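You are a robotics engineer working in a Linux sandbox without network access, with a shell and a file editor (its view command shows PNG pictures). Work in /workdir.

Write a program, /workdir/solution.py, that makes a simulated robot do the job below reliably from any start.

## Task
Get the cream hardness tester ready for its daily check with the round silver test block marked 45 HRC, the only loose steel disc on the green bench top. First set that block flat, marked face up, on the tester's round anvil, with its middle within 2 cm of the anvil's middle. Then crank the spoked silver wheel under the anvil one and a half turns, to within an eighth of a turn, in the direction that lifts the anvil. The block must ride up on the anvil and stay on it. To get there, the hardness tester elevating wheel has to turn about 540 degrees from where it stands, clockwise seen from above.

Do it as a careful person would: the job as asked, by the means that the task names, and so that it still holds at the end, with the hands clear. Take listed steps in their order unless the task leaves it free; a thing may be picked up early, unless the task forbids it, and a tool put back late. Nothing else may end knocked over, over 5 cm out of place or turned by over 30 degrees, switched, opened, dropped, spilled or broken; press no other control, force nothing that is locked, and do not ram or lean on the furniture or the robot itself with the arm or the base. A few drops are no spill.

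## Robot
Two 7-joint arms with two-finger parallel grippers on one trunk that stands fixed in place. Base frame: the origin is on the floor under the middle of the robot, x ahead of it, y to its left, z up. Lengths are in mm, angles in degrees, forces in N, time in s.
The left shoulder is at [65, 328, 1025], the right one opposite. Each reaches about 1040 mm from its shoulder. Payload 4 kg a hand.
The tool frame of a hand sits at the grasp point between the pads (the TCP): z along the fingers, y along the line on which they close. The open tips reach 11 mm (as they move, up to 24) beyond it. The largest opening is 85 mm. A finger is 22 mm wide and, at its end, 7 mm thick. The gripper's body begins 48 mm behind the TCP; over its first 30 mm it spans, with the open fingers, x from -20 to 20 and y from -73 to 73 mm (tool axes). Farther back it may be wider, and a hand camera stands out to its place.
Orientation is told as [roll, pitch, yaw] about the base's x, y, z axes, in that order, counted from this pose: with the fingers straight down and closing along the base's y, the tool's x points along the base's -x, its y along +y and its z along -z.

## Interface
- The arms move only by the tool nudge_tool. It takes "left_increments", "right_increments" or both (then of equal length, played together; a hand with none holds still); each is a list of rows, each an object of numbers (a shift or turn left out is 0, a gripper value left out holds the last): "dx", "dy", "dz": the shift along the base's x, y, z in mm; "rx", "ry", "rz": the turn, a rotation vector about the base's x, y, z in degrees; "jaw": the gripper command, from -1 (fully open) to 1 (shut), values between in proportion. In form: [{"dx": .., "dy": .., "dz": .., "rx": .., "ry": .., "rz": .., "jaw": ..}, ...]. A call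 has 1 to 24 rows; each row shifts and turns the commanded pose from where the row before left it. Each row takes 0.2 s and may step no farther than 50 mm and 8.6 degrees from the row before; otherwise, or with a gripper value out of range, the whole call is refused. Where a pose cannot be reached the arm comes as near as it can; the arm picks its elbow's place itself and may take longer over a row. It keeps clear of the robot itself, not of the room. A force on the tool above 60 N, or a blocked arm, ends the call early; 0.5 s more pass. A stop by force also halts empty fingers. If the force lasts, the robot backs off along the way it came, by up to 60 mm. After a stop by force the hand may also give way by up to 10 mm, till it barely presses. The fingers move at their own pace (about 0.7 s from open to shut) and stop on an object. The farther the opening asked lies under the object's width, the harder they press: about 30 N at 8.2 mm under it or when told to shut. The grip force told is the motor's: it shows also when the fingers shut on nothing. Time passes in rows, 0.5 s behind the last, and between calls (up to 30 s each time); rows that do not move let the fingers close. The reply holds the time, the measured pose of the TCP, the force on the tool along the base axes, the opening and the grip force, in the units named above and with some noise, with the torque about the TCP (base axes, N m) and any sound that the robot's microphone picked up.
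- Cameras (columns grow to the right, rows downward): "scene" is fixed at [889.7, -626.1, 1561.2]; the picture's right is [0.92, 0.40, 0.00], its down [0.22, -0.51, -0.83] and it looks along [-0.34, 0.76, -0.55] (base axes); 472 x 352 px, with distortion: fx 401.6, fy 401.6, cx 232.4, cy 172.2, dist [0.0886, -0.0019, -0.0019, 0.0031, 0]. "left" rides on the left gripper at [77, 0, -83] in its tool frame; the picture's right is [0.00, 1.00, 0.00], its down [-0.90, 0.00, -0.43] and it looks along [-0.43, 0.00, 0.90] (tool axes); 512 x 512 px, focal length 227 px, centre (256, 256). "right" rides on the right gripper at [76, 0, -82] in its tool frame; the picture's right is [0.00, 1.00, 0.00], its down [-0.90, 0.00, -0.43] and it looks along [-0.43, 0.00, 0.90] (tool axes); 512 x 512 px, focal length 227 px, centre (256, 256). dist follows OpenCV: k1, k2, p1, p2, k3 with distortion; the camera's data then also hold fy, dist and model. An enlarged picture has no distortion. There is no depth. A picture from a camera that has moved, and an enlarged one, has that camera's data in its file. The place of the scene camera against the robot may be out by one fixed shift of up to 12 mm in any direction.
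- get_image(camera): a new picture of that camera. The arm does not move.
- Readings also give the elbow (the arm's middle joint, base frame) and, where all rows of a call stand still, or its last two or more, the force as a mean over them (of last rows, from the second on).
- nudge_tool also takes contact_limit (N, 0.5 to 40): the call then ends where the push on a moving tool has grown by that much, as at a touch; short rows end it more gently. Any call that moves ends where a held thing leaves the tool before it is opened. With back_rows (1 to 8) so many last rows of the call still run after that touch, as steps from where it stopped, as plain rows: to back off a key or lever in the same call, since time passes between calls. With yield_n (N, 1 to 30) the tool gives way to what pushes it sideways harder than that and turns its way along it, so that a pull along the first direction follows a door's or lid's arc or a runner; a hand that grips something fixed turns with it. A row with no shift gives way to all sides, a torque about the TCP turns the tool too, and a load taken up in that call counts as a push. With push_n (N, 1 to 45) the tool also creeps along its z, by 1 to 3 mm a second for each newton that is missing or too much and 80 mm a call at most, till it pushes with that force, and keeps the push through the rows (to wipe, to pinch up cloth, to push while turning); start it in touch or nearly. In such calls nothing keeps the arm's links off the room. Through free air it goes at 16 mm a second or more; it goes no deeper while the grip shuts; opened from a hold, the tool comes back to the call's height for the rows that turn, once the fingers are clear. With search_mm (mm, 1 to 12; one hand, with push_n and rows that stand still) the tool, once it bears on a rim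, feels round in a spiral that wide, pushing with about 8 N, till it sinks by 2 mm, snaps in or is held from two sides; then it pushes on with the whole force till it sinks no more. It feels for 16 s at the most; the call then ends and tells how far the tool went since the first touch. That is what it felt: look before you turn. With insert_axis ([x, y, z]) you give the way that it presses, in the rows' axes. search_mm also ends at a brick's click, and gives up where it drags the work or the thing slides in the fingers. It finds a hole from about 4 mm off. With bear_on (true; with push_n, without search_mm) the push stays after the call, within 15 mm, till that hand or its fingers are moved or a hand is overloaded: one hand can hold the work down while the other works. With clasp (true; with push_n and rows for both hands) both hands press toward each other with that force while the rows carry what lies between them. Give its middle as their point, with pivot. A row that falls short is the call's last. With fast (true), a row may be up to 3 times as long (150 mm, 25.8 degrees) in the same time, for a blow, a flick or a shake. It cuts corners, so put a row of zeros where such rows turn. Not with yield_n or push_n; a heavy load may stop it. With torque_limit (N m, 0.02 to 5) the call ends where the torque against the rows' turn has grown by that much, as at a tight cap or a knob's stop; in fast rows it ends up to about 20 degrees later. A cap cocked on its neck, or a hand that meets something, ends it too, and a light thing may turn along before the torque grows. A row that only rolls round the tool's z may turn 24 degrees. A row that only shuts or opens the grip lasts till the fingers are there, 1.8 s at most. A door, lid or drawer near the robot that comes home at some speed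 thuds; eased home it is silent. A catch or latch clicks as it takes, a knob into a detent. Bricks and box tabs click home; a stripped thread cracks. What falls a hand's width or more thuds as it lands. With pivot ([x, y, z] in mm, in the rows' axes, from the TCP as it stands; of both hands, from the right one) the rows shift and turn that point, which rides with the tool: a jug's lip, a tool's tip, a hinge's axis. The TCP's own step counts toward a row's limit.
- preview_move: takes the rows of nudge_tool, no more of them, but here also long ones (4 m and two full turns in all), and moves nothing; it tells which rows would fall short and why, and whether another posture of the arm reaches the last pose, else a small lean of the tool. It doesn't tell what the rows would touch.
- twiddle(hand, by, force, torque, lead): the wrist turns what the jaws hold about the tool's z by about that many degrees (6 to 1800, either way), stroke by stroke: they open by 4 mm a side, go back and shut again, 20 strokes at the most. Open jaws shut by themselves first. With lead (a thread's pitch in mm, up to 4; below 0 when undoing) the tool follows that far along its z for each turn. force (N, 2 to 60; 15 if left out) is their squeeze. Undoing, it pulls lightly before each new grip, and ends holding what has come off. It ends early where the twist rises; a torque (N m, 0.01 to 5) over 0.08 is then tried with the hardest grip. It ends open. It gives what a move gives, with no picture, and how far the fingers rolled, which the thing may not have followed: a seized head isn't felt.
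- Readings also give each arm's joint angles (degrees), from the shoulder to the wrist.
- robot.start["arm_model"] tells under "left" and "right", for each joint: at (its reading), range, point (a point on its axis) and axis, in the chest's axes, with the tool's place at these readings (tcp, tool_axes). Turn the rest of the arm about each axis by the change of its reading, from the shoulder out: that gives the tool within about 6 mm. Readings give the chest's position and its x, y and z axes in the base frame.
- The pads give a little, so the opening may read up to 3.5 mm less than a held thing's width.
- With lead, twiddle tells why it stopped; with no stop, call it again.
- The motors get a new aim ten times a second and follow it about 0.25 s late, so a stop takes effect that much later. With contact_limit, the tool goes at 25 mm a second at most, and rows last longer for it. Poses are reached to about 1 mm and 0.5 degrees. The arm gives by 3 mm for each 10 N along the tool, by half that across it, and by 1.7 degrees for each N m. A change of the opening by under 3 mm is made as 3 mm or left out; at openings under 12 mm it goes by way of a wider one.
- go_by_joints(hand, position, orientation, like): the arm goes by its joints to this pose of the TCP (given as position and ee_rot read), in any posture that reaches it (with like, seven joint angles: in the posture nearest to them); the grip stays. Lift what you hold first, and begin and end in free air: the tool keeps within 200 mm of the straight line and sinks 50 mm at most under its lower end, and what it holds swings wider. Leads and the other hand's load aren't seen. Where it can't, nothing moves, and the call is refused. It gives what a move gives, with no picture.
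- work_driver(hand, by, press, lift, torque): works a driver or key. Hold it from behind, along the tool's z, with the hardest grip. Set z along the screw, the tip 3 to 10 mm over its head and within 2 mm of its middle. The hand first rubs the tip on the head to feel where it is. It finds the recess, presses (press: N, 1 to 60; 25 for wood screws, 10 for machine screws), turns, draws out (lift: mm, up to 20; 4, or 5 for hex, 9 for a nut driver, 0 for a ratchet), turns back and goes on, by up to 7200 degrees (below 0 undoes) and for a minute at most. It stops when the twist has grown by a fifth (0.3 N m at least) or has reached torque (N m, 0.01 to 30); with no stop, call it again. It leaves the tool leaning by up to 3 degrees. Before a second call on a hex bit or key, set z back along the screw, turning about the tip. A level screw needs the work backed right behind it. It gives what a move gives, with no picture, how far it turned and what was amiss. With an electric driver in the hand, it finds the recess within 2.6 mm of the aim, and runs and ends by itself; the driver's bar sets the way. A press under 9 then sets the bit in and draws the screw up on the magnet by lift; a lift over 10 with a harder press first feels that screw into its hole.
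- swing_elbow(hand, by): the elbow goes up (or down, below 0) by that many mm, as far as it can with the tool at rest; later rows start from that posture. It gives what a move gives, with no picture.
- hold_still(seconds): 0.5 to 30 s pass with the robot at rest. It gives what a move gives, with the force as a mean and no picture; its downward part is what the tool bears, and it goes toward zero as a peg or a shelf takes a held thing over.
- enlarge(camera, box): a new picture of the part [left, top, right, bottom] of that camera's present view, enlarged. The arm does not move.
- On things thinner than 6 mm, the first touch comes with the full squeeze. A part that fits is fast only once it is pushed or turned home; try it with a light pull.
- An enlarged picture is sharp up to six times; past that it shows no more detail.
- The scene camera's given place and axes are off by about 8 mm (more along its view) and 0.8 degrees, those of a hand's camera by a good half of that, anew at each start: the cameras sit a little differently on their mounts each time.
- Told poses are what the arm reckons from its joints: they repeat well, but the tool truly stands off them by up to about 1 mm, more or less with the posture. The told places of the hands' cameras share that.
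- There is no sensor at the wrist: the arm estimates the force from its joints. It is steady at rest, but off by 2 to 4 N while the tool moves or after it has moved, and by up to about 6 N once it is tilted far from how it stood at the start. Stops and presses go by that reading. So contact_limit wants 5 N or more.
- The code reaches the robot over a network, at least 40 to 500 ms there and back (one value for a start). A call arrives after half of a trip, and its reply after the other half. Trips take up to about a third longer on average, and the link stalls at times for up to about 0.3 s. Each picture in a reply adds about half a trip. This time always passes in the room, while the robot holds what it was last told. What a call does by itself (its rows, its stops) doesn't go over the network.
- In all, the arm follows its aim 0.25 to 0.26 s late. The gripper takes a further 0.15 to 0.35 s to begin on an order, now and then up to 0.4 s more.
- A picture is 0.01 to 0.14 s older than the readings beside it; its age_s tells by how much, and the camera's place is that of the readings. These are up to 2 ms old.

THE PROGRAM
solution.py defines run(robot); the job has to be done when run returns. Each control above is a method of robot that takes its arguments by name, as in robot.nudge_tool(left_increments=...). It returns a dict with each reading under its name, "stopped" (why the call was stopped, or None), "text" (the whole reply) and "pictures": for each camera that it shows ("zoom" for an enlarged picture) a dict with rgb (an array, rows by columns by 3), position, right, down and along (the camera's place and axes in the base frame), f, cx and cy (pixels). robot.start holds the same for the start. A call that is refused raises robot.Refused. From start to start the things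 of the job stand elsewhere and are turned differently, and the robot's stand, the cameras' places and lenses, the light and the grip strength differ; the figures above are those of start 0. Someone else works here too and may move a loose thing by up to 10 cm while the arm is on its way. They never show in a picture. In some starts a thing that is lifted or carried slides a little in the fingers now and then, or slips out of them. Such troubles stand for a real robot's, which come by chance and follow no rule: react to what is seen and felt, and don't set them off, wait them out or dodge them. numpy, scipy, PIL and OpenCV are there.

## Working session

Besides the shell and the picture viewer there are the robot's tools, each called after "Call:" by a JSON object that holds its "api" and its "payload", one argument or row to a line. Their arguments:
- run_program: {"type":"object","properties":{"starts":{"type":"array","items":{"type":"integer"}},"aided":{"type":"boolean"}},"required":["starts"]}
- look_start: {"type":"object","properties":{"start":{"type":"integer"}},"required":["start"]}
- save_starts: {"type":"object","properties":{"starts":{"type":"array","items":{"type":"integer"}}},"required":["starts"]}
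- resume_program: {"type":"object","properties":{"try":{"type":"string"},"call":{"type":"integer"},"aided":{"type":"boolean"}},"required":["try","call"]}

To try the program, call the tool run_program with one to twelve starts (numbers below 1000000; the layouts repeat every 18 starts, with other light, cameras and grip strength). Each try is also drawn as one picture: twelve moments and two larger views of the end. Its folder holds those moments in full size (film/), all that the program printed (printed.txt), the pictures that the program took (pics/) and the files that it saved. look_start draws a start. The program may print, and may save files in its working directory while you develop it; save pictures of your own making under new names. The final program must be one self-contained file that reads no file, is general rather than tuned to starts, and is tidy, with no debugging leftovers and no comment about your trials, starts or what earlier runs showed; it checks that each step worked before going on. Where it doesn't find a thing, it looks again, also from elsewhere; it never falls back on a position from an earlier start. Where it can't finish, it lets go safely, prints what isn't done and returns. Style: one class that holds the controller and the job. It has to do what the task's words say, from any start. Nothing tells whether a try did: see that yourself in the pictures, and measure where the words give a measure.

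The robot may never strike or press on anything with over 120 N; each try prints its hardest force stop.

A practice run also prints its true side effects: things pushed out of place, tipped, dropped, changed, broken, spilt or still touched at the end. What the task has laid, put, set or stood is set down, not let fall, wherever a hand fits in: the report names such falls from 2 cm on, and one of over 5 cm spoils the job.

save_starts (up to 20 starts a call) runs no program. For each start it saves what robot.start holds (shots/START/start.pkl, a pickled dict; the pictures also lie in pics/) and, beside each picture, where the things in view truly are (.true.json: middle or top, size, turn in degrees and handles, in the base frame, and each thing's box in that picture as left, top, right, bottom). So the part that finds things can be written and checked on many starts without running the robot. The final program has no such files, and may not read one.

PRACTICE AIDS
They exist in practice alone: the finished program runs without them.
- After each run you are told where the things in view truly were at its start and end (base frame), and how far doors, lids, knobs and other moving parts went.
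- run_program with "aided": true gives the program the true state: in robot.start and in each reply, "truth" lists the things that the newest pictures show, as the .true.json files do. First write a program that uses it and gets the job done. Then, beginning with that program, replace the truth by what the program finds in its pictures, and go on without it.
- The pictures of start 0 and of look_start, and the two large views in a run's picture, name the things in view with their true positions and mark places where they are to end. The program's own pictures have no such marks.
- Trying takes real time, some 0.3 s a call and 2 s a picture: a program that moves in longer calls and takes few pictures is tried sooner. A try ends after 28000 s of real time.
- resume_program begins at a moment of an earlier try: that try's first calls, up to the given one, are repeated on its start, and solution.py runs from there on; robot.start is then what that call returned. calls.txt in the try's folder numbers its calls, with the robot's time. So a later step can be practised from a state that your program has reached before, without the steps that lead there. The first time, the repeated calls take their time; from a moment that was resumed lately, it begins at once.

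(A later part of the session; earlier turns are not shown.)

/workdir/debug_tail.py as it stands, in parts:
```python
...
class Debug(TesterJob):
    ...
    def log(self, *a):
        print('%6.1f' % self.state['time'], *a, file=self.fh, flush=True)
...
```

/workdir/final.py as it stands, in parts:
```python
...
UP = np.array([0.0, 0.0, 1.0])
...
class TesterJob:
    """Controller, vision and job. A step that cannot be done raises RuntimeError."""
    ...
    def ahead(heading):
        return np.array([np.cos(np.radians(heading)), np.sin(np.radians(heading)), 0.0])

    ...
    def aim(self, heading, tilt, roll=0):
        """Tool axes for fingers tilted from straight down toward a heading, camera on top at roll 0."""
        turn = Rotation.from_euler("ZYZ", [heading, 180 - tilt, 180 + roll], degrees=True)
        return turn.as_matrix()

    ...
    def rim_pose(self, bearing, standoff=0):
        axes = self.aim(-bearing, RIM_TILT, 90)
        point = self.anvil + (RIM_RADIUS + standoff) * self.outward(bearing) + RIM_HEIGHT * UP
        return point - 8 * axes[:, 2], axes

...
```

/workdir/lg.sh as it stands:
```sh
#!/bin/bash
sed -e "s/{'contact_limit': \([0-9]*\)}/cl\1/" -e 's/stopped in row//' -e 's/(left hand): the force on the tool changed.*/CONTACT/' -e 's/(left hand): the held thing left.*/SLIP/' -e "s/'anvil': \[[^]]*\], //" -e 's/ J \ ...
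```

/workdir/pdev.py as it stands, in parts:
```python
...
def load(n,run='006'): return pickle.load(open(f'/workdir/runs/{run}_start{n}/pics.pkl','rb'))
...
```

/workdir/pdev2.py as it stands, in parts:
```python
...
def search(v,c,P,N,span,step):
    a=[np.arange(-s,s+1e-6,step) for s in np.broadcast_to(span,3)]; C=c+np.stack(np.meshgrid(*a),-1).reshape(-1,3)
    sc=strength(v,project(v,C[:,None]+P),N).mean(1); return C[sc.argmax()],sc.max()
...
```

Call:
{"api": "run_program", "payload": {
  "starts": [0,13,14,15,16,17,19,20,21,22],
  "aided": true
}}

```text
start 0: the program ran to its end; ended at 129 s after 59 calls; force stops 0; side effects: none; picture: runs/011_start0/film.png
truly, at the start (base frame, mm): test block middle [739.0, -117.0, 868.0], turned -43.0 degrees; hardness tester anvil top [880.0, 150.0, 1110.0], turned -90.0 degrees; hardness tester elevating wheel middle [875.0, 150.0, 991.0], turned to -0.0 degrees (shut 0.0, open 720.0)
truly, at the end (base frame, mm): test block middle [879.0, 149.0, 1128.0], turned -39.0 degrees; hardness tester anvil top [880.0, 150.0, 1110.0], turned -90.0 degrees; hardness tester elevating wheel middle [875.0, 150.0, 991.0], turned to -0.0 degrees (shut 0.0, open 720.0); hardness tester anvil middle [880.0, 150.0, 1076.0], slid to -0.0 (shut 0.0, open 14.0); hardness tester indenter middle [880.0, 150.0, 1199.0], slid to -0.0 (shut 0.0, open 4.0); testing bench blocks drawer middle [744.0, 70.0, 667.0], slid to 0.0 (shut 0.0, open 360.0)
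truly, parts that move: hardness tester elevating wheel turns from 0 (shut) to 720 (open) degrees: -0 at the start, -0 to -0 on the way, -0 at the end; hardness tester indenter slides from 0 (shut) to 4 (open) mm: -0 at the start, -0 to -0 on the way, -0 at the end; hardness tester anvil slides from 0 (shut) to 14 (open) mm: -0 at the start, -0 to -0 on the way, -0 at the end; hardness tester load lever turns from 0 (shut) to 70 (open) degrees: -0 at the start, -0 to -0 on the way, -0 at the end; testing bench blocks drawer slides from 0 (shut) to 360 (open) mm: 0 at the start, 0 to 0 on the way, 0 at the end; testing bench anvils drawer slides from 0 (shut) to 360 (open) mm: 0 at the start, 0 to 0 on the way, 0 at the end
Not done: cranking the wheel, the last check of the block. Reason: the left hand could not get where it had to go.

start 13: the program ran to its end; ended at 282 s after 127 calls; force stops 0; side effects: none; picture: runs/011_start13/film.png
truly, at the start (base frame, mm): test block middle [724.0, -103.0, 868.0], turned 146.0 degrees; hardness tester anvil top [880.0, 50.0, 1110.0], turned -90.0 degrees; hardness tester elevating wheel middle [874.0, 50.0, 991.0], turned to -0.0 degrees (shut 0.0, open 720.0)
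truly, at the end (base frame, mm): test block middle [880.0, 48.0, 1139.0], turned 133.0 degrees; hardness tester anvil top [880.0, 50.0, 1121.0], turned -90.0 degrees; hardness tester elevating wheel middle [886.0, 50.0, 991.0], turned to 541.3 degrees (shut 0.0, open 720.0); hardness tester indenter middle [880.0, 50.0, 1199.0], slid to -0.0 (shut 0.0, open 4.0); hardness tester anvil middle [880.0, 50.0, 1087.0], slid to 10.5 (shut 0.0, open 14.0)
truly, parts that move: hardness tester elevating wheel turns from 0 (shut) to 720 (open) degrees: -0 at the start, -0 to 541.6 on the way, 541.3 at the end; hardness tester indenter slides from 0 (shut) to 4 (open) mm: -0 at the start, -0 to -0 on the way, -0 at the end; hardness tester anvil slides from 0 (shut) to 14 (open) mm: -0 at the start, -0 to 10.5 on the way, 10.5 at the end; testing bench blocks drawer slides from 0 (shut) to 360 (open) mm: 0 at the start, 0 to 0 on the way, 0 at the end; testing bench anvils drawer slides from 0 (shut) to 360 (open) mm: 0 at the start, 0 to 0 on the way, 0 at the end
Done: the block stands 3 mm from the anvil's middle; the wheel turned 542 degrees.

start 14: the program ran to its end; ended at 498 s after 273 calls; force stops 0; side effects: none; picture: runs/011_start14/film.png
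truly, at the start (base frame, mm): test block middle [695.0, -70.0, 868.0], turned -144.0 degrees; hardness tester anvil top [880.0, 100.0, 1110.0], turned -90.0 degrees; hardness tester elevating wheel middle [874.0, 100.0, 991.0], turned to -0.0 degrees (shut 0.0, open 720.0)
truly, at the end (base frame, mm): test block middle [923.0, 87.0, 1128.0], turned -158.0 degrees; hardness tester anvil top [880.0, 100.0, 1110.0], turned -90.0 degrees; hardness tester elevating wheel middle [874.0, 100.0, 991.0], turned to -0.0 degrees (shut 0.0, open 720.0); hardness tester indenter middle [880.0, 100.0, 1199.0], slid to -0.0 (shut 0.0, open 4.0); hardness tester anvil middle [880.0, 100.0, 1076.0], slid to -0.0 (shut 0.0, open 14.0); hardness tester load lever middle [947.0, 0.0, 1406.0], turned to -0.0 degrees (shut 0.0, open 70.0)
truly, parts that move: hardness tester elevating wheel turns from 0 (shut) to 720 (open) degrees: -0 at the start, -0 to -0 on the way, -0 at the end; hardness tester indenter slides from 0 (shut) to 4 (open) mm: -0 at the start, -0 to -0 on the way, -0 at the end; hardness tester anvil slides from 0 (shut) to 14 (open) mm: -0 at the start, -0 to -0 on the way, -0 at the end; hardness tester load lever turns from 0 (shut) to 70 (open) degrees: -0 at the start, -0 to -0 on the way, -0 at the end; testing bench blocks drawer slides from 0 (shut) to 360 (open) mm: 0 at the start, 0 to 0 on the way, 0 at the end; testing bench anvils drawer slides from 0 (shut) to 360 (open) mm: 0 at the start, 0 to 0 on the way, 0 at the end
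Not done: setting the block on the anvil, cranking the wheel, the last check of the block. Reason: the block did not stay in the hand long enough.

start 15: the program ran to its end; ended at 380 s after 264 calls; force stops 0; side effects: none; picture: runs/011_start15/film.png
truly, at the start (base frame, mm): test block middle [652.0, -29.0, 868.0], turned -150.0 degrees; hardness tester anvil top [830.0, 150.0, 1110.0], turned -90.0 degrees; hardness tester elevating wheel middle [825.0, 150.0, 991.0], turned to -0.0 degrees (shut 0.0, open 720.0)
truly, at the end (base frame, mm): test block middle [652.0, -29.0, 868.0], turned -150.0 degrees; hardness tester anvil top [830.0, 150.0, 1110.0], turned -90.0 degrees; hardness tester elevating wheel middle [825.0, 150.0, 991.0], turned to -0.0 degrees (shut 0.0, open 720.0); testing bench blocks drawer middle [694.0, 70.0, 667.0], slid to 0.0 (shut 0.0, open 360.0); ground die middle [766.0, -250.0, 868.0], turned -90.0 degrees; hardness tester anvil middle [830.0, 150.0, 1076.0], slid to -0.0 (shut 0.0, open 14.0); hardness tester indenter middle [830.0, 150.0, 1199.0], slid to -0.0 (shut 0.0, open 4.0)
truly, parts that move: hardness tester elevating wheel turns from 0 (shut) to 720 (open) degrees: -0 at the start, -0 to -0 on the way, -0 at the end; hardness tester indenter slides from 0 (shut) to 4 (open) mm: -0 at the start, -0 to -0 on the way, -0 at the end; hardness tester anvil slides from 0 (shut) to 14 (open) mm: -0 at the start, -0 to -0 on the way, -0 at the end; testing bench blocks drawer slides from 0 (shut) to 360 (open) mm: 0 at the start, 0 to 0 on the way, 0 at the end; testing bench anvils drawer slides from 0 (shut) to 360 (open) mm: 0 at the start, 0 to 0 on the way, 0 at the end
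Not done: setting the block on the anvil, cranking the wheel, the last check of the block. Reason: the block did not stay in the hand long enough.

start 16: the program ran to its end; ended at 294 s after 125 calls; force stops 0; side effects: none; picture: runs/011_start16/film.png
truly, at the start (base frame, mm): test block middle [770.0, -60.0, 868.0], turned -123.0 degrees; hardness tester anvil top [930.0, 150.0, 1110.0], turned -90.0 degrees; hardness tester elevating wheel middle [925.0, 150.0, 991.0], turned to -0.0 degrees (shut 0.0, open 720.0)
truly, at the end (base frame, mm): test block middle [931.0, 151.0, 1139.0], turned -124.0 degrees; hardness tester anvil top [930.0, 150.0, 1121.0], turned -90.0 degrees; hardness tester elevating wheel middle [936.0, 150.0, 991.0], turned to 540.2 degrees (shut 0.0, open 720.0); hardness tester indenter middle [930.0, 150.0, 1199.0], slid to -0.0 (shut 0.0, open 4.0); hardness tester anvil middle [930.0, 150.0, 1087.0], slid to 10.5 (shut 0.0, open 14.0)
truly, parts that move: hardness tester elevating wheel turns from 0 (shut) to 720 (open) degrees: -0 at the start, -0 to 540.2 on the way, 540.2 at the end; hardness tester indenter slides from 0 (shut) to 4 (open) mm: -0 at the start, -0 to -0 on the way, -0 at the end; hardness tester anvil slides from 0 (shut) to 14 (open) mm: -0 at the start, -0 to 10.5 on the way, 10.5 at the end; hardness tester load lever turns from 0 (shut) to 70 (open) degrees: -0 at the start, -0 to -0 on the way, -0 at the end; testing bench blocks drawer slides from 0 (shut) to 360 (open) mm: 0 at the start, 0 to 0 on the way, 0 at the end; testing bench anvils drawer slides from 0 (shut) to 360 (open) mm: 0 at the start, 0 to 0 on the way, 0 at the end
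Done: the block stands 3 mm from the anvil's middle; the wheel turned 540 degrees.

start 17: the program ran to its end; ended at 332 s after 158 calls; force stops 0; side effects: none; picture: runs/011_start17/film.png
truly, at the start (base frame, mm): test block middle [757.0, -128.0, 868.0], turned -123.0 degrees; hardness tester anvil top [930.0, 100.0, 1110.0], turned -90.0 degrees; hardness tester elevating wheel middle [924.0, 100.0, 991.0], turned to -0.0 degrees (shut 0.0, open 720.0)
truly, at the end (base frame, mm): test block middle [929.0, 101.0, 1138.0], turned -143.0 degrees; hardness tester anvil top [930.0, 100.0, 1120.0], turned -90.0 degrees; hardness tester elevating wheel middle [936.0, 100.0, 991.0], turned to 538.5 degrees (shut 0.0, open 720.0); hardness tester indenter middle [930.0, 100.0, 1199.0], slid to -0.0 (shut 0.0, open 4.0); hardness tester anvil middle [930.0, 100.0, 1087.0], slid to 10.5 (shut 0.0, open 14.0)
truly, parts that move: hardness tester elevating wheel turns from 0 (shut) to 720 (open) degrees: -0 at the start, -0 to 539.1 on the way, 538.5 at the end; hardness tester indenter slides from 0 (shut) to 4 (open) mm: -0 at the start, -0 to -0 on the way, -0 at the end; hardness tester anvil slides from 0 (shut) to 14 (open) mm: -0 at the start, -0 to 10.5 on the way, 10.5 at the end; testing bench blocks drawer slides from 0 (shut) to 360 (open) mm: 0 at the start, 0 to 0 on the way, 0 at the end; testing bench anvils drawer slides from 0 (shut) to 360 (open) mm: 0 at the start, 0 to 0 on the way, 0 at the end
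Done: the block stands 3 mm from the anvil's middle; the wheel turned 538 degrees.

start 19: the program ran to its end; ended at 265 s after 125 calls; force stops 0; side effects: none; picture: runs/011_start19/film.png
truly, at the start (base frame, mm): test block middle [766.0, -53.0, 868.0], turned -163.0 degrees; hardness tester anvil top [880.0, 150.0, 1110.0], turned -90.0 degrees; hardness tester elevating wheel middle [874.0, 150.0, 991.0], turned to -0.0 degrees (shut 0.0, open 720.0)
truly, at the end (base frame, mm): test block middle [879.0, 150.0, 1138.0], turned -164.0 degrees; hardness tester anvil top [880.0, 150.0, 1120.0], turned -90.0 degrees; hardness tester elevating wheel middle [886.0, 150.0, 991.0], turned to 538.8 degrees (shut 0.0, open 720.0); hardness tester indenter middle [880.0, 150.0, 1199.0], slid to -0.0 (shut 0.0, open 4.0); hardness tester anvil middle [880.0, 150.0, 1087.0], slid to 10.5 (shut 0.0, open 14.0)
truly, parts that move: hardness tester elevating wheel turns from 0 (shut) to 720 (open) degrees: -0 at the start, -0 to 539.1 on the way, 538.8 at the end; hardness tester indenter slides from 0 (shut) to 4 (open) mm: -0 at the start, -0 to -0 on the way, -0 at the end; hardness tester anvil slides from 0 (shut) to 14 (open) mm: -0 at the start, -0 to 10.5 on the way, 10.5 at the end; testing bench blocks drawer slides from 0 (shut) to 360 (open) mm: 0 at the start, 0 to 0 on the way, 0 at the end; testing bench anvils drawer slides from 0 (shut) to 360 (open) mm: 0 at the start, 0 to 0 on the way, 0 at the end
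Done: the block stands 1 mm from the anvil's middle; the wheel turned 538 degrees.

start 20: the program ran to its end; ended at 271 s after 136 calls; force stops 0; side effects: none; picture: runs/011_start20/film.png
truly, at the start (base frame, mm): test block middle [721.0, -104.0, 868.0], turned -35.0 degrees; hardness tester anvil top [880.0, 100.0, 1110.0], turned -90.0 degrees; hardness tester elevating wheel middle [874.0, 100.0, 991.0], turned to -0.0 degrees (shut 0.0, open 720.0)
truly, at the end (base frame, mm): test block middle [879.0, 100.0, 1138.0], turned -31.0 degrees; hardness tester anvil top [880.0, 100.0, 1120.0], turned -90.0 degrees; hardness tester elevating wheel middle [886.0, 100.0, 991.0], turned to 539.3 degrees (shut 0.0, open 720.0); hardness tester indenter middle [880.0, 100.0, 1199.0], slid to -0.0 (shut 0.0, open 4.0); hardness tester anvil middle [880.0, 100.0, 1087.0], slid to 10.5 (shut 0.0, open 14.0)
truly, parts that move: hardness tester elevating wheel turns from 0 (shut) to 720 (open) degrees: -0 at the start, -0 to 539.9 on the way, 539.3 at the end; hardness tester indenter slides from 0 (shut) to 4 (open) mm: -0 at the start, -0 to -0 on the way, -0 at the end; hardness tester anvil slides from 0 (shut) to 14 (open) mm: -0 at the start, -0 to 10.5 on the way, 10.5 at the end; hardness tester load lever turns from 0 (shut) to 70 (open) degrees: -0 at the start, -0 to -0 on the way, -0 at the end; testing bench blocks drawer slides from 0 (shut) to 360 (open) mm: 0 at the start, 0 to 0 on the way, 0 at the end; testing bench anvils drawer slides from 0 (shut) to 360 (open) mm: 0 at the start, 0 to 0 on the way, 0 at the end
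Done: the block stands 1 mm from the anvil's middle; the wheel turned 539 degrees.

start 21: the program ran to its end; ended at 113 s after 59 calls; force stops 0; side effects: none; picture: runs/011_start21/film.png
truly, at the start (base frame, mm): test block middle [744.0, -118.0, 868.0], turned 137.0 degrees; hardness tester anvil top [880.0, 150.0, 1110.0], turned -90.0 degrees; hardness tester elevating wheel middle [875.0, 150.0, 991.0], turned to -0.0 degrees (shut 0.0, open 720.0)
truly, at the end (base frame, mm): test block middle [879.0, 151.0, 1128.0], turned 150.0 degrees; hardness tester anvil top [880.0, 150.0, 1110.0], turned -90.0 degrees; hardness tester elevating wheel middle [875.0, 150.0, 991.0], turned to -0.0 degrees (shut 0.0, open 720.0); hardness tester anvil middle [880.0, 150.0, 1076.0], slid to -0.0 (shut 0.0, open 14.0); hardness tester indenter middle [880.0, 150.0, 1199.0], slid to -0.0 (shut 0.0, open 4.0); testing bench blocks drawer middle [744.0, 70.0, 667.0], slid to 0.0 (shut 0.0, open 360.0)
truly, parts that move: hardness tester elevating wheel turns from 0 (shut) to 720 (open) degrees: -0 at the start, -0 to -0 on the way, -0 at the end; hardness tester indenter slides from 0 (shut) to 4 (open) mm: -0 at the start, -0 to -0 on the way, -0 at the end; hardness tester anvil slides from 0 (shut) to 14 (open) mm: -0 at the start, -0 to -0 on the way, -0 at the end; hardness tester load lever turns from 0 (shut) to 70 (open) degrees: -0 at the start, -0 to -0 on the way, -0 at the end; testing bench blocks drawer slides from 0 (shut) to 360 (open) mm: 0 at the start, 0 to 0 on the way, 0 at the end; testing bench anvils drawer slides from 0 (shut) to 360 (open) mm: 0 at the start, 0 to 0 on the way, 0 at the end
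Not done: cranking the wheel, the last check of the block. Reason: the left hand could not get where it had to go.

start 22: the program ran to its end; ended at 315 s after 127 calls; force stops 0; side effects: none; picture: runs/011_start22/film.png
truly, at the start (base frame, mm): test block middle [747.0, -170.0, 868.0], turned 42.0 degrees; hardness tester anvil top [880.0, 50.0, 1110.0], turned -90.0 degrees; hardness tester elevating wheel middle [874.0, 50.0, 991.0], turned to -0.0 degrees (shut 0.0, open 720.0)
truly, at the end (base frame, mm): test block middle [880.0, 51.0, 1139.0], turned 41.0 degrees; hardness tester anvil top [880.0, 50.0, 1121.0], turned -90.0 degrees; hardness tester elevating wheel middle [886.0, 50.0, 991.0], turned to 540.3 degrees (shut 0.0, open 720.0); hardness tester indenter middle [880.0, 50.0, 1199.0], slid to -0.0 (shut 0.0, open 4.0); hardness tester anvil middle [880.0, 50.0, 1087.0], slid to 10.5 (shut 0.0, open 14.0)
truly, parts that move: hardness tester elevating wheel turns from 0 (shut) to 720 (open) degrees: -0 at the start, -0 to 540.7 on the way, 540.3 at the end; hardness tester indenter slides from 0 (shut) to 4 (open) mm: -0 at the start, -0 to -0 on the way, -0 at the end; hardness tester anvil slides from 0 (shut) to 14 (open) mm: -0 at the start, -0 to 10.5 on the way, 10.5 at the end; testing bench blocks drawer slides from 0 (shut) to 360 (open) mm: 0 at the start, 0 to 0 on the way, 0 at the end; testing bench anvils drawer slides from 0 (shut) to 360 (open) mm: 0 at the start, 0 to 0 on the way, 0 at the end
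Done: the block stands 3 mm from the anvil's middle; the wheel turned 541 degrees.
```

```bash
cd /workdir; for s in 0 21; do tail -n 9 runs/011_start$s/log.txt | cut -c1-260; done; echo; sed -n '/measure_tester/,$p' runs/011_start15/log.txt | head -14 | cut -c1-230
```

```text
 116.5   send 1 {} [520.2, 99.5, 1200.3] F [0.8, 1.2, -1.9] gap 40.0 0.0 J [-65, -37, -62, 109, 119, -35, -145] E [-55, 102, 1359] 
 116.5 read_wheel -> (0, 0.51) {'block': [879.0, 149.0, 1128.0, 0], 'anvil': [880.0, 150.0, 1110.0], 'wheel': -0.0} 
 122.0   send 17 {} [674.8, 147.2, 994.6] F [-3.0, -0.9, -2.4] gap 40.0 0.0 J [-131, -33, -146, 115, 157, 23, -94] E [198, 144, 1377] 
 123.7   send 9 {} [706.8, 175.1, 994.3] F [0.1, 1.1, -2.8] gap 40.5 0.0 J [-163, -30, -175, 115, 175, 27, -89] E [254, 252, 1390] 
 124.7   send 4 {} [706.9, 176.0, 994.1] F [0.6, 1.3, -2.7] gap 40.0 0.0 J [-163, -30, -175, 115, 175, 27, -90] E [254, 253, 1391] 
 125.8   send 4 {'contact_limit': 15} [707.5, 178.0, 995.5] F [-0.7, 1.6, -2.4] gap 40.0 0.1 J [-164, -30, -175, 115, 176, 27, -89] E [254, 254, 1391] 
 126.8   send 1 {} [707.3, 177.7, 995.4] F [-0.6, 1.5, -2.4] gap 40.0 0.0 J [-164, -30, -175, 115, 176, 27, -89] E [254, 254, 1391] 
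 128.9   send 6 {} [619.5, 191.6, 999.2] F [-1.0, -0.1, -0.8] gap 40.0 0.1 J [-161, -22, -173, 130, 176, 34, -90] E [200, 262, 1416] 
 128.9 let_go -> None  
 102.6   send 1 {} [518.9, 100.2, 1200.3] F [-2.9, 2.7, 0.6] gap 40.9 0.0 J [-65, -37, -61, 110, 118, -35, -144] E [-56, 101, 1358] 
 102.6 read_wheel -> (0, 0.52) {'block': [879.0, 151.0, 1128.0, 0], 'anvil': [880.0, 150.0, 1110.0], 'wheel': -0.0} 
 107.2   send 17 {} [675.1, 150.0, 992.8] F [-4.0, 0.7, 2.5] gap 40.9 0.0 J [-132, -33, -147, 115, 157, 23, -93] E [200, 147, 1377] 
 108.8   send 9 {} [706.0, 176.6, 995.3] F [-3.1, 1.5, 0.7] gap 40.9 0.1 J [-164, -30, -176, 115, 175, 28, -88] E [255, 257, 1391] 
 109.6   send 4 {} [705.9, 176.8, 995.2] F [-3.9, 2.4, 1.6] gap 40.9 0.0 J [-164, -29, -176, 115, 174, 28, -88] E [254, 255, 1391] 
 110.4   send 4 {'contact_limit': 15} [706.8, 178.2, 994.9] F [-4.1, 2.3, 1.3] gap 40.9 0.1 J [-164, -30, -176, 115, 175, 28, -88] E [255, 256, 1391] 
 111.2   send 1 {} [706.8, 178.0, 994.9] F [-4.2, 2.3, 1.4] gap 40.9 0.1 J [-164, -30, -176, 115, 175, 28, -88] E [255, 256, 1391] 
 113.0   send 6 {} [619.3, 191.5, 999.3] F [-1.1, 1.8, 1.1] gap 40.9 0.0 J [-160, -22, -173, 130, 175, 35, -90] E [199, 260, 1416] 
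 113.0 let_go -> None  

  36.5 measure_tester -> None  ('[ 830.13  151.59 1110.54]', '[  3.8   -2.65 -11.35   0.08  -0.27   0.33]', '[ 2.83 -1.38  0.41  0.    0.    0.  ]', {'block': [652.0, -29.0, 868.0, 0], 'anvil': [830.0, 150.0, 1110.0], 'wheel': -0.
  40.6   send 8 {} [469.3, 101.6, 1200.1] F [-0.1, 0.9, -2.8] gap 85.1 0.1 J [-72, 13, -131, 114, 74, 51, -85] E [74, 423, 1435] 
  40.6 locate -> ([ 792.38  146.84 1110.54], 0.21)  
  40.6 block_on_anvil -> (None, ..) {'block': [652.0, -29.0, 868.0, 0], 'anvil': [830.0, 150.0, 1110.0], 'wheel': -0.0} 
  40.6 block_on_bench -> ([650.13 -26.41 850.54], -16.2) {'block': [652.0, -29.0, 868.0, 0], 'anvil': [830.0, 150.0, 1110.0], 'wheel': -0.0} 
  45.1   send 9 {} [545.0, 4.6, 972.0] F [-0.7, -1.1, 0.6] gap 85.1 0.0 J [-125, -32, -167, 129, 148, 47, -175] E [172, 139, 1383] 
  45.1 locate -> ([653.3  -26.58 850.54], 0.89)  
  48.8   send 3 {'contact_limit': 12} [572.5, -4.6, 914.2] F [0.0, -0.2, -1.0] gap 85.1 0.1 J [-133, -42, -175, 126, 150, 55, -176] E [239, 112, 1338] 
  48.8 grasp -> None {'block': [652.0, -29.0, 868.0, 0], 'anvil': [830.0, 150.0, 1110.0], 'wheel': -0.0} 
  49.6   send 1 {} [572.5, -4.7, 914.5] F [0.1, -0.2, -1.0] gap 85.1 0.1 J [-133, -42, -175, 126, 150, 55, -176] E [239, 112, 1338] 
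  50.9   send 6 {} [539.5, 3.2, 917.8] F [0.7, -0.2, -1.7] gap 85.1 0.0 J [-130, -40, -175, 130, 147, 57, -176] E [219, 109, 1346] 
  50.9 let_go -> None  
  54.3   send 11 {} [470.4, 101.7, 1200.7] F [0.2, -1.0, -1.4] gap 85.1 0.1 J [-78, 12, -135, 114, 72, 48, -84] E [62, 416, 1437] 
  54.3 locate -> ([ 792.38  145.84 1110.54], 0.22)  
```

```bash
cd /workdir && ./lg.sh 011_start14 | sed -n '/measure_tester/,$p' | grep -v -e marked -e 'let_go' | cut -c1-130 | head -44;  grep -c "left the tool" runs/011_*/log.txt | tr '\n' ' '
```

```text
 36.6 measure_tester -> None ('[ 878.96 100.48 1110.55]', '[-5.120e+00 -5.930e+00 -1.168e+01 1.000e-01 -4.400e-01 1.000e-02]', '[ 
 40.8 send 8 {} [518.7, 50.3, 1200.9] F [-1.3, -1.0, -1.1] gap 85.2 0.0 
 40.8 locate -> ([ 844.71 81.23 1110.55], 0.16) 
 40.8 block_on_anvil -> (None, ..) {'block': [695.0, -70.0, 868.0, 0], 'wheel': -0.0} 
 40.8 block_on_bench -> ([690.96 -67.52 850.55], -17.29) {'block': [695.0, -70.0, 868.0, 0], 'wheel': -0.0} 
 44.7 send 9 {} [585.8, -35.5, 972.7] F [-1.9, -1.7, -1.1] gap 85.2 0.0 
 44.7 locate -> ([694.46 -69.35 850.55], 0.89) 
 49.2 send 3 cl12 [622.5, -46.2, 891.9] F [-0.6, -2.6, -1.1] gap 85.2 0.1 
 49.2 locate -> ([694.96 -69.52 850.55], 0.87) 
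 53.5 send 9 cl12 [695.7, -68.9, 872.8] F [-1.7, -2.1, -0.8] gap 85.2 0.0 
 55.5 send 1 {} [694.8, -70.3, 872.9] F [-1.2, -2.8, -1.2] gap 54.8 44.1 
 55.5 locate -> ([694.13 -69.35 850.55], 0.91) 
 55.5 grasp -> [-21.03 -0.75 7.63] {'block': [695.0, -70.0, 868.0, 0], 'wheel': -0.0} 
 59.1 send 13 {} [696.8, 149.9, 917.4] F [-0.4, -2.0, -7.1] gap 54.4 43.6 
 63.2 send 13 {} [838.4, 109.9, 1149.9] F [-2.6, -1.9, -8.7] gap 54.4 43.4 
 66.4 send 19 cl6 [838.2, 110.2, 1137.2] F [-0.7, -2.4, -2.8] gap 54.4 43.6 13 CONTACT
 66.4 carry -> True {'block': [838.0, 110.0, 1129.0, 3], 'wheel': -0.0} 
 69.1 send 3 cl20 [909.9, 80.1, 1147.7] F [-51.4, -16.1, -21.0] gap 54.4 43.0 3 CONTACT
 69.1 centre_on_anvil -> None 
 70.4 send 149 cl6 [921.9, 88.3, 1149.4] F [-6.5, -0.6, -6.0] gap 54.8 42.9 1 CONTACT
 72.1 send 1 {} [920.9, 88.5, 1148.8] F [-4.4, 0.0, 0.1] gap 85.2 0.0 
 75.0 send 7 {} [837.2, 135.8, 1150.7] F [-1.9, -2.4, -1.8] gap 85.2 0.1 
 77.8 send 11 {} [518.5, 50.9, 1200.6] F [-0.7, -2.1, -0.1] gap 85.2 0.1 
 77.8 locate -> ([ 922.21 88.73 1110.55], 0.68) 
 77.8 block_on_anvil -> ([ 922.21 88.73 1110.55], ..) {'block': [923.0, 87.0, 1128.0, 0], 'wheel': -0.0} 
 81.0 send 9 {} [758.6, 133.2, 1162.2] F [-2.9, -1.5, -1.6] gap 85.2 0.0 
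 81.0 locate -> ([ 922.71 87.56 1110.55], 0.71) 
 86.0 send 4 cl12 [849.9, 106.6, 1137.9] F [-1.9, -1.3, -0.2] gap 85.2 0.1 
 86.0 locate -> ([ 922.21 87.73 1110.55], 0.61) 
 89.8 send 8 cl12 [903.5, 91.4, 1134.4] F [-5.7, -1.1, -2.6] gap 85.2 0.0 7 CONTACT
 89.8 grasp -> None {'block': [923.0, 87.0, 1128.0, 0], 'wheel': -0.0} 
 90.6 send 1 {} [903.1, 91.6, 1134.2] F [-6.5, -1.4, -2.7] gap 85.2 0.0 
 92.5 send 6 {} [814.0, 116.9, 1138.3] F [-1.5, -2.4, -1.0] gap 85.2 0.0 
 95.5 send 11 {} [518.6, 50.4, 1200.6] F [-0.9, -3.0, -1.2] gap 85.2 0.0 
 95.5 locate -> ([ 922.21 88.73 1110.55], 0.71) 
 95.5 block_on_anvil -> ([ 922.21 88.73 1110.55], ..) {'block': [923.0, 87.0, 1128.0, 0], 'wheel': -0.0} 
 98.7 send 9 {} [758.4, 132.6, 1162.5] F [-2.3, -1.3, -0.2] gap 85.2 0.0 
 98.7 locate -> ([ 922.05 87.9 1110.55], 0.73) 
 103.7 send 4 cl12 [849.6, 107.4, 1136.8] F [-1.8, -2.1, 0.3] gap 85.2 0.1 
 103.7 locate -> ([ 922.21 87.73 1110.55], 0.6) 
 107.5 send 8 cl12 [903.5, 92.2, 1133.8] F [-4.7, -1.7, -2.0] gap 85.2 0.1 7 CONTACT
 107.5 grasp -> None {'block': [923.0, 87.0, 1128.0, 0], 'wheel': -0.0} 
 108.4 send 1 {} [903.3, 92.5, 1133.8] F [-5.1, -1.1, -2.8] gap 85.2 0.0 
 110.2 send 6 {} [813.4, 117.8, 1138.5] F [-1.5, -2.7, -0.5] gap 85.2 0.0 
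runs/011_start0/log.txt:1 runs/011_start13/log.txt:0 runs/011_start14/log.txt:0 runs/011_start15/log.txt:0 runs/011_start16/log.txt:0 runs/011_start17/log.txt:2 runs/011_start19/log.txt:0 runs/011_start20/log.txt:0 runs/011_start21/log.txt:1 runs/011_start22/log.txt:0 
```

```bash
cd /workdir && cat > jj.sh <<'E'
#!/bin/bash
grep ' send ' runs/$1/log.txt | sed -e "s/{'contact_limit': \([0-9]*\)}/cl\1/" -e 's/F \[[^]]*\] gap [0-9.]* [0-9.]*//' -e 's/stopped in.*/STOP/' -e 's/  */ /g' -e 's/,//g' -e 's/\.[0-9]//g' -e 's/ send//'
E
chmod +x jj.sh; ./jj.sh 011_start14 | head -16; echo; ./jj.sh 011_start22 | head -36; python3 - <<'E'
import pickle
S=pickle.load(open('/workdir/shots/0/start.pkl','rb')); m=S['arm_model']['left']
for k in m: print(k,m[k])
E
cat kin.py | head -30
```

```text
 20 1 {} [499 100 1199] J [36 -6 -9 113 59 34 -74] E [24 363 1443] 
 25 9 {} [653 -31 1120] J [56 51 -4 63 86 86 -114] E [248 64 1292] 
 31 20 {} [690 94 1159] J [38 20 4 104 113 36 -39] E [180 243 1419] 
 36 18 {} [654 219 1120] J [-57 60 -90 122 165 31 -108] E [244 639 1243] 
 40 8 {} [518 50 1200] J [-24 14 -88 105 78 55 -87] E [144 381 1434] 
 44 9 {} [585 -35 972] J [12 50 -55 118 135 73 -131] E [371 271 1302] 
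 49 3 cl12 [622 -46 891] J [14 61 -49 113 146 75 -134] E [419 251 1230] 
 53 9 cl12 [695 -68 872] J [13 66 -47 99 148 64 -128] E [434 250 1201] 
 55 1 {} [694 -70 872] J [13 66 -47 99 148 64 -128] E [434 250 1200] 
 59 13 {} [696 149 917] J [-16 56 -49 120 162 58 -135] E [389 433 1266] 
 63 13 {} [838 109 1149] J [3 35 -22 78 92 11 -82] E [299 323 1371] 
 66 19 cl6 [838 110 1137] J [3 36 -22 79 101 11 -92] E [303 323 1368] STOP
 69 3 cl20 [909 80 1147] J [1 47 -25 62 106 -1 -92] E [367 332 1313] STOP
 70 149 cl6 [921 88 1149] J [-6 52 -36 60 105 -5 -80] E [385 373 1288] STOP
 72 1 {} [920 88 1148] J [-6 51 -34 60 105 -5 -82] E [383 370 1291] 
 75 7 {} [837 135 1150] J [-29 56 -74 82 125 16 -79] E [358 508 1263] 

 20 1 {} [500 99 1199] J [35 -6 -9 112 59 34 -74] E [24 362 1443] 
 26 9 {} [654 -67 1136] J [58 54 -4 52 85 88 -107] E [248 44 1270] 
 32 20 {} [692 58 1175] J [39 22 1 98 104 38 -30] E [185 234 1415] 
 38 18 {} [655 183 1136] J [-52 55 -89 121 161 34 -110] E [260 607 1271] 
 43 8 {} [519 0 1199] J [-3 19 -76 99 82 63 -90] E [190 346 1425] 
 49 10 {} [640 -127 971] J [17 56 -53 100 136 63 -120] E [391 235 1267] 
 54 3 cl12 [675 -142 891] J [20 66 -49 93 144 63 -123] E [423 208 1199] 
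 58 9 cl12 [745 -170 872] J [21 72 -47 76 144 52 -117] E [434 193 1160] 
 61 1 {} [745 -170 872] J [21 72 -47 76 144 52 -117] E [434 193 1160] 
 66 18 {} [696 100 917] J [-10 57 -50 116 157 61 -132] E [404 395 1258] 
 70 13 {} [838 61 1149] J [-1 42 -43 73 98 26 -78] E [336 342 1342] 
 73 19 cl6 [838 61 1135] J [-1 42 -42 75 102 26 -83] E [340 341 1339] STOP
 76 3 cl20 [878 50 1139] J [2 48 -43 64 93 26 -70] E [368 328 1312] 
 79 14 cl6 [878 50 1138] J [2 48 -42 64 94 26 -70] E [368 327 1312] STOP
 81 1 {} [878 50 1136] J [2 48 -42 64 94 26 -71] E [368 327 1312] 
 83 1 {} [878 50 1136] J [2 48 -42 64 94 26 -71] E [368 327 1312] 
 85 6 {} [789 74 1141] J [-4 36 -42 86 110 25 -95] E [300 352 1370] 
 88 10 {} [518 0 1200] J [10 11 -54 99 73 53 -87] E [135 325 1439] 
 90 1 {} [518 0 1199] J [10 11 -54 99 73 53 -87] E [135 325 1439] 
 96 17 {} [673 50 992] J [16 40 -36 105 115 56 -37] E [318 263 1351] 
 99 9 {} [724 132 994] J [-23 44 -50 107 163 21 -42] E [322 448 1333] 
 103 8 cl12 [785 99 993] J [-15 49 -46 93 152 16 -30] E [360 419 1307] 
 105 1 {} [786 99 997] J [-15 49 -46 93 152 16 -31] E [359 420 1307] 
 107 5 cl25 [804 123 997] J [-25 57 -53 81 152 -10 -11] E [373 487 1259] 
 109 1 {} [804 124 997] J [-25 57 -53 81 152 -10 -11] E [372 486 1260] 
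 111 3 {} [752 175 987] J [-36 55 -58 92 152 -8 -6] E [333 539 1268] 
 116 18 {} [719 -23 993] J [29 64 -52 60 109 91 -18] E [392 154 1214] 
 120 8 cl12 [783 6 993] J [26 66 -51 53 110 84 -12] E [409 172 1200] 
 122 1 {} [784 6 994] J [26 66 -51 53 110 84 -11] E [408 171 1200] 
 128 18 cl25 [799 117 995] J [-22 54 -46 81 134 -13 4] E [369 466 1276] 
 130 1 {} [799 118 995] J [-22 54 -47 81 134 -13 4] E [369 466 1275] 
 132 3 {} [749 169 991] J [-36 55 -61 96 131 2 10] E [331 537 1272] 
 138 15 {} [711 -2 994] J [19 64 -64 75 118 92 -19] E [417 214 1215] 
 142 8 cl12 [778 17 993] J [17 66 -62 66 119 85 -12] E [428 225 1200] 
 143 1 {} [778 18 995] J [17 66 -62 66 120 85 -13] E [428 225 1200] 
 149 16 cl25 [803 122 995] J [-18 51 -35 80 113 -20 18] E [366 435 1294] 
at [109.98, -9.52, 68.65, 67.22, 9.86, 115.95, 142.79]
range [[-175.0, 175.0], [-126.0, 126.0], [-175.0, 175.0], [2.0, 145.0], [-175.0, 175.0], [-117.0, 117.0], [-175.0, 175.0]]
point [[60.0, 330.0, -128.4], [65.1, 328.2, 0.0], [82.9, 358.7, 207.5], [90.7, 386.7, 415.9], [235.7, 268.5, 508.1], [311.4, 210.7, 554.4], [311.2, 210.6, 387.0]]
axis [[0.0, 0.0, -1.0], [0.9398, -0.3417, 0.0], [0.0565, 0.1555, 0.9862], [0.6561, 0.7388, -0.1541], [0.7158, -0.5444, 0.4374], [0.6054, 0.7959, -0.0001], [-0.0002, 0.0, -1.0]]
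slides [False, False, False, False, False, False, False]
tcp [311.2, 210.6, 244.9]
tool_axes [[-1.0, 0.0008, 0.0002], [0.0008, 1.0, 0.0], [-0.0002, 0.0, -1.0]]
exec(open('/workdir/lib.txt').read())
from scipy.optimize import least_squares
np.set_printoptions(precision=1,suppress=True,linewidth=200)
S=pickle.load(open('/workdir/shots/12/start.pkl','rb'))
def fk(h,q):
    m=S['arm_model'][h]; R=np.eye(3); t=np.zeros(3); pts=[]
    for a,p,ax,qq in zip(m['at'],m['point'],m['axis'],q):
        ax=np.array(ax)/np.linalg.norm(ax); p=np.array(p)
        pts.append(R@p+t)
        Q=Rot.from_rotvec(ax*np.radians(qq-a)).as_matrix()
        t=t+R@(p-Q@p); R=R@Q
    c=np.array(S['chest position'])
    return R@np.array(m['tcp'])+t+c, R@np.array(m['tool_axes']).T, np.array(pts)+c
def ik(h,p,R,like):
    m=S['arm_model'][h]; lo,hi=np.array(m['range']).T
    def f(q):
        a,b,_=fk(h,q); return np.r_[a-p,Rot.from_matrix(b@R.T).as_rotvec()*300,0.01*(q-like)*[1,.3,2,.3,.3,.3,.3]]
    r=least_squares(f,np.clip(like,lo+1,hi-1),bounds=(lo,hi)); return r.x,np.linalg.norm(r.fun[:6]),fk(h,r.x)[2]
if __name__=='__main__':
    like=np.array([15,30,0,100,0,-50,-90.])
    for p,hh,t in [((560,100,1150),0,85),((930,100,1130),-15,68),((930,50,1130),-15,68),((930,100,1130),0,68),((830,150,1130),-15,68),((754,-184,870),-36,65),((850,-300,870),-38,65),((652,-29,870),-31,65),((560,-29,870),-31,65),((560,-29,950),-31,65)]:
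        q,e,P=ik('left',np.array(p,float),aim(hh,t),like); print(p,hh,t,q,'%.1f'%e,'elbow',P[3],'wrist',P[5])
    for c in [(930,100),(880,50),(830,150)]:
        for a in [-40,-30,-15,0,15,30,45,60,75]:
            d=np.array([np.cos(np.radians(-a)),np.sin(np.radians(-a))])
            p=np.r_[c-98*d,992]
            q,e,P=ik('left',p,aim(-a,62,90),np.array([15,30,0,100,0,-50,0.])); print(c,a,q,'%.1f'%e,'elbow',P[3],'wrist',P[5])
```

```bash
cd /workdir && cat > kin2.py <<'E'
import numpy as np, pickle, re, glob
from scipy.spatial.transform import Rotation as Rot
np.set_printoptions(precision=1,suppress=True,linewidth=200)
S=pickle.load(open('/workdir/shots/0/start.pkl','rb')); m=S['arm_model']['left']; C=np.array(S['chest position'])
AT=np.array(m['at']); PT=np.array(m['point']); AX=np.array(m['axis']); AX/=np.linalg.norm(AX,axis=1,keepdims=True); LO,HI=np.array(m['range']).T
def fk(q):
    R=np.eye(3); t=np.zeros(3); P=[];A=[]
    Qs=Rot.from_rotvec(AX*np.radians(q-AT)[:,None]).as_matrix()
    for p,ax,Q in zip(PT,AX,Qs):
        P.append(R@p+t+C); A.append(R@ax); t=t+R@(p-Q@p); R=R@Q
    p=R@np.array(m['tcp'])+t+C; P=np.array(P); A=np.array(A)
    return p,R@np.array(m['tool_axes']).T,np.vstack([np.cross(A,p-P).T/1000,A.T]),P
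def swivel(q):
    P=fk(q)[3]; u=P[5]-P[1]; u/=np.linalg.norm(u); e=P[3]-P[1]; e-=u*(e@u); up=np.array([0,0,1.])-u*u[2]; up/=np.linalg.norm(up); left=np.cross(up,u)
    return np.degrees(np.arctan2(e@left,e@up))
def step(q,p,R,W=np.ones(7)):
    for _ in range(6):
        a,b,J,_=fk(q); e=np.r_[(p-a)/1000,Rot.from_matrix(R@b.T).as_rotvec()]
        if np.abs(e).max()<1e-4: break
        q=q+np.degrees(W*(J.T@np.linalg.solve((J*W)@J.T+1e-6*np.eye(6),e)))
    return q
def line(q,p1,R1,n=20,W=np.ones(7)):
    p0,R0,_,_=fk(q); w=Rot.from_matrix(R1@R0.T).as_rotvec(); out=[]
    for t in np.linspace(0,1,n+1)[1:]:
        q=step(q,p0+(p1-p0)*t,Rot.from_rotvec(w*t).as_matrix()@R0,W); out.append(q)
    return np.array(out)
def joints(run):
    return [np.array(eval(re.search(r'J (\[[^]]*\])',l).group(1)),float) for l in open(f'/workdir/runs/{run}/log.txt') if ' send ' in l]
if __name__=='__main__':
    for run in ['011_start22','011_start0']:
        Q=joints(run)[:26]
        for a,b in zip(Q,Q[1:]):
            if np.abs(a-b).max()<4: continue
            p,R,_,_=fk(b); q=line(a,p,R)[-1]
            print('%s sw %.0f -> %.0f pred %.0f'%(b.astype(int),swivel(a),swivel(b),swivel(q)),q.round().astype(int))
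E
python3 kin2.py
```

```text
[  58   54   -4   52   85   88 -107] sw -2 -> 5 pred 7 [  57   54   -7   52   87   89 -107]
[ 39  22   1  98 104  38 -30] sw 5 -> 0 pred 0 [ 38  22   0  98 104  38 -30]
[ -52   55  -89  121  161   34 -110] sw 0 -> 63 pred 36 [ -47   36  -67  121  196   32 -159]
[ -3  19 -76  99  82  63 -90] sw 63 -> 25 pred 24 [ -3  19 -75  99  82  62 -90]
[  17   56  -53  100  136   63 -120] sw 25 -> 42 pred 42 [  17   56  -53  100  136   63 -120]
[  20   66  -49   93  144   63 -123] sw 42 -> 44 pred 45 [  20   66  -49   93  144   63 -123]
[  21   72  -47   76  144   52 -117] sw 44 -> 45 pred 45 [  21   72  -47   76  144   52 -117]
[ -10   57  -50  116  157   61 -132] sw 45 -> 41 pred 40 [ -10   57  -50  116  157   61 -132]
[ -1  42 -43  73  98  26 -78] sw 41 -> 30 pred 28 [  0  41 -40  73  96  24 -78]
[ -1  42 -42  75 102  26 -83] sw 30 -> 30 pred 30 [ -1  42 -42  75 102  26 -83]
[  2  48 -43  64  93  26 -70] sw 30 -> 34 pred 34 [  2  48 -43  64  93  26 -70]
[ -4  36 -42  86 110  25 -95] sw 33 -> 26 pred 27 [ -5  36 -43  86 110  26 -95]
[ 10  11 -54  99  73  53 -87] sw 26 -> 12 pred 12 [ 10  11 -54  99  73  53 -87]
[ 16  40 -36 105 115  56 -37] sw 12 -> 23 pred 23 [ 16  40 -35 105 115  56 -37]
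[-23  44 -50 107 163  21 -42] sw 23 -> 34 pred 33 [-23  44 -50 107 164  21 -43]
[-15  49 -46  93 152  16 -30] sw 34 -> 34 pred 31 [-13  47 -42  93 159  15 -39]
[-25  57 -53  81 152 -10 -11] sw 34 -> 44 pred 46 [-26  58 -56  81 165  -9 -22]
[-36  55 -58  92 152  -8  -6] sw 44 -> 46 pred 46 [-36  55 -58  92 153  -8  -7]
[  51   46   -4   73   88   82 -118] sw -1 -> 4 pred 4 [  51   46   -4   73   88   82 -118]
[ 33  19   7 106 124  30 -47] sw 4 -> -2 pred -2 [ 33  19   7 106 124  30 -47]
[ -63   62  -90  118  164   21 -103] sw -2 -> 70 pred 50 [ -61   48  -75  118  208   23 -156]
[ -62    9 -111  109   71   41  -80] sw 70 -> 11 pred 5 [ -79    6 -123  109   66   36  -76]
[ -94  -63 -106  106   30  -28  -86] sw 11 -> -60 pred -59 [ -94  -62 -107  106   29  -28  -84]
[ -99  -76 -108  100   22  -31  -88] sw -60 -> -67 pred -67 [ -99  -76 -108  100   22  -31  -87]
[-108  -78 -112   85   23  -26  -89] sw -67 -> -65 pred -66 [-108  -78 -111   85   24  -26  -90]
[-104  -72 -111   92   27  -27  -88] sw -65 -> -62 pred -62 [-104  -72 -111   92   27  -27  -88]
[ -93  -71 -106  109   22  -33  -85] sw -62 -> -65 pred -65 [ -93  -71 -106  109   22  -33  -85]
[-36 -10 -66 109  34  22 -50] sw -65 -> -15 pred 12 [ -59   10 -110  109   72   42  -80]
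[ -98  -57 -115  106   18  -25  -68] sw -15 -> -50 pred -51 [ -98  -58 -114  106   20  -25  -70]
[-103  -70 -117  100   11  -29  -69] sw -50 -> -57 pred -57 [-103  -70 -117  100   11  -29  -69]
[-112  -73 -121   85   13  -23  -70] sw -57 -> -55 pred -55 [-112  -73 -121   85   13  -23  -71]
[-132  -63 -113  121   27  -69  -62] sw -55 -> -55 pred -55 [-132  -63 -113  121   27  -69  -62]
[-137  -47 -111   79   72  -41 -106] sw -55 -> -50 pred -47 [-138  -46 -114   79   73  -39 -105]
[-136  -48 -111   81   69  -41 -102] sw -50 -> -50 pred -50 [-136  -48 -111   81   69  -41 -102]
[-141  -52 -112   71   73  -40 -111] sw -50 -> -53 pred -52 [-141  -52 -112   71   73  -40 -111]
[-131  -43 -108   91   66  -43  -95] sw -53 -> -47 pred -47 [-131  -43 -108   91   66  -43  -95]
[ -65  -37  -62  110  119  -35 -145] sw -47 -> -58 pred -61 [ -66  -39  -61  110  116  -37 -143]
```

```bash
cd /workdir && cat > kin3.py <<'E'
from kin2 import *
from scipy.optimize import least_squares
import final; from final import *
J=TesterJob.__new__(TesterJob); aim=J.aim; ahead=J.ahead
def ik(p,R,sw,seed=None):
    seed=np.array([-15,55,-60,95,140,50,-100.]) if seed is None else seed
    def f(q):
        a,b,_,_=fk(q); return np.r_[a-p,Rot.from_matrix(b@R.T).as_rotvec()*300,3*(swivel(q)-sw)]
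    r=least_squares(f,seed); return r.x,np.linalg.norm(r.fun)
AN=[np.array([x,y,1110.]) for x,y in [(830,50),(830,150),(930,50),(930,150)]]
def rim(A,b,s=0):
    J.anvil=A; return J.rim_pose(b,s)
if __name__=='__main__':
    ph={
     'lookout':lambda A:[(A+[-360,-50,90],aim(-10,60))],
     'cal30':lambda A:[(A-250*ahead(30)+20*UP,aim(30,82))],
     'cal0':lambda A:[(A-180*ahead(0)+60*UP,aim(0,75,90))],
     'cal-30':lambda A:[(A-250*ahead(-30)+20*UP,aim(-30,82))],
     'pick':lambda A:[(A+[x,y,-238]-b*ahead(h),aim(h,68)) for x,y in[(-185,-150),(-130,-220),(-185,-300),(-190,50)] for h in [np.degrees(np.arctan2(A[1]+y-328,A[0]+x-65))+15] for b in(0,110)],
     'place-15':lambda A:[(A+22*UP-b*ahead(-15),aim(-15,68)) for b in(0,190)],
     'place0':lambda A:[(A+22*UP-b*ahead(0),aim(0,68)) for b in(0,190)],
     'rim':lambda A:[rim(A,b,s) for b in(-25,0,20,45) for s in(0,70)]}
    for k,f in ph.items():
        for sw in (45,65,85):
            Q=[];E=[]
            for A in AN:
                for p,R in f(A):
                    q,e=ik(p,R,sw,np.array([-15,55,-60,95,140,50,-100.+90*(k in('rim','cal0'))]))
                    if e<2: Q.append(q); E.append(fk(q)[3][3])
            Q=np.array(Q); E=np.array(E); print('%-8s'%k,sw,len(Q),' '.join('%4.0f..%-4.0f'%(a,b) for a,b in zip(Q.min(0),Q.max(0))),'E y<%.0f z>%.0f'%(E[:,1].max(),E[:,2].min()))
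E
python3 kin3.py
```

```text
lookout  45 4  -34..-3     30..33   -119..-87    94..114    87..93     65..88    -96..-83  E y<458 z>1381
lookout  65 4  -24..3      42..45   -123..-101   94..114    94..105    83..105   -95..-83  E y<460 z>1324
lookout  85 4  -16..11     53..57   -129..-113   94..114   102..117   101..123   -91..-79  E y<439 z>1258
cal30    45 4   28..44     54..67    -57..-47    37..80    116..124    99..116  -116..-95  E y<169 z>1191
cal30    65 4   24..41     64..72    -76..-68    37..80    136..144   105..128  -107..-90  E y<184 z>1159
cal30    85 4   23..40     75..78    -93..-88    37..80    160..165   108..136   -90..-84  E y<183 z>1121
cal0     45 4  -23..0      37..45    -83..-66    87..113   119..124    61..80    -18..-10  E y<436 z>1327
cal0     65 4  -22..-3     51..56    -97..-84    87..113   127..131    74..95     -8..-1   E y<461 z>1263
cal0     85 4  -18..-0     65..68   -109..-100   87..113   135..143    87..108     3..10   E y<458 z>1188
cal-30   45 4  -71..-43    40..46    -79..-68   109..129   181..221    21..37   -173..-141 E y<590 z>1322
cal-30   65 4  -72..-46    55..59    -93..-85   109..129   160..175    16..41   -120..-105 E y<660 z>1245
cal-30   85 4  -69..-45    70..73   -105..-99   109..129   136..146    25..51    -86..-66  E y<701 z>1154
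pick     45 32  -11..29     64..75    -50..-46    63..145   139..150    45..110  -158..-110 E y<407 z>1136
pick     65 32  -18..24     77..83    -67..-64    63..145   145..155    53..122  -141..-97  E y<464 z>1082
pick     85 32  -21..22     91..93    -83..-77    63..144   156..162    59..133  -120..-84  E y<491 z>1009
place-15 45 8  -48..2      36..57    -87..-52    49..117    86..123    24..52   -101..-49  E y<519 z>1257
place-15 65 8  -46..-1     50..64   -100..-72    49..117   102..122    35..68    -91..-48  E y<569 z>1216
place-15 85 8  -41..-2     64..71   -111..-92    49..117   115..129    46..84    -81..-43  E y<584 z>1168
place0   45 8  -22..12     38..59    -83..-50    42..112   100..116    42..78   -106..-67  E y<436 z>1243
place0   65 8  -22..8      51..65    -97..-71    42..112   117..124    52..94    -99..-64  E y<461 z>1207
place0   85 8  -18..8      65..71   -109..-90    42..113   128..137    61..108   -88..-59  E y<458 z>1166
rim      45 32  -51..30     47..70    -68..-47    38..121   106..169   -26..95    -31..39   E y<593 z>1171
rim      65 32  -56..27     61..75    -84..-67    37..121    32..203   -26..108   -43..127  E y<649 z>1138
rim      85 32  -56..26     75..81    -97..-87    37..121    56..145    29..120   -14..117  E y<678 z>1098
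```

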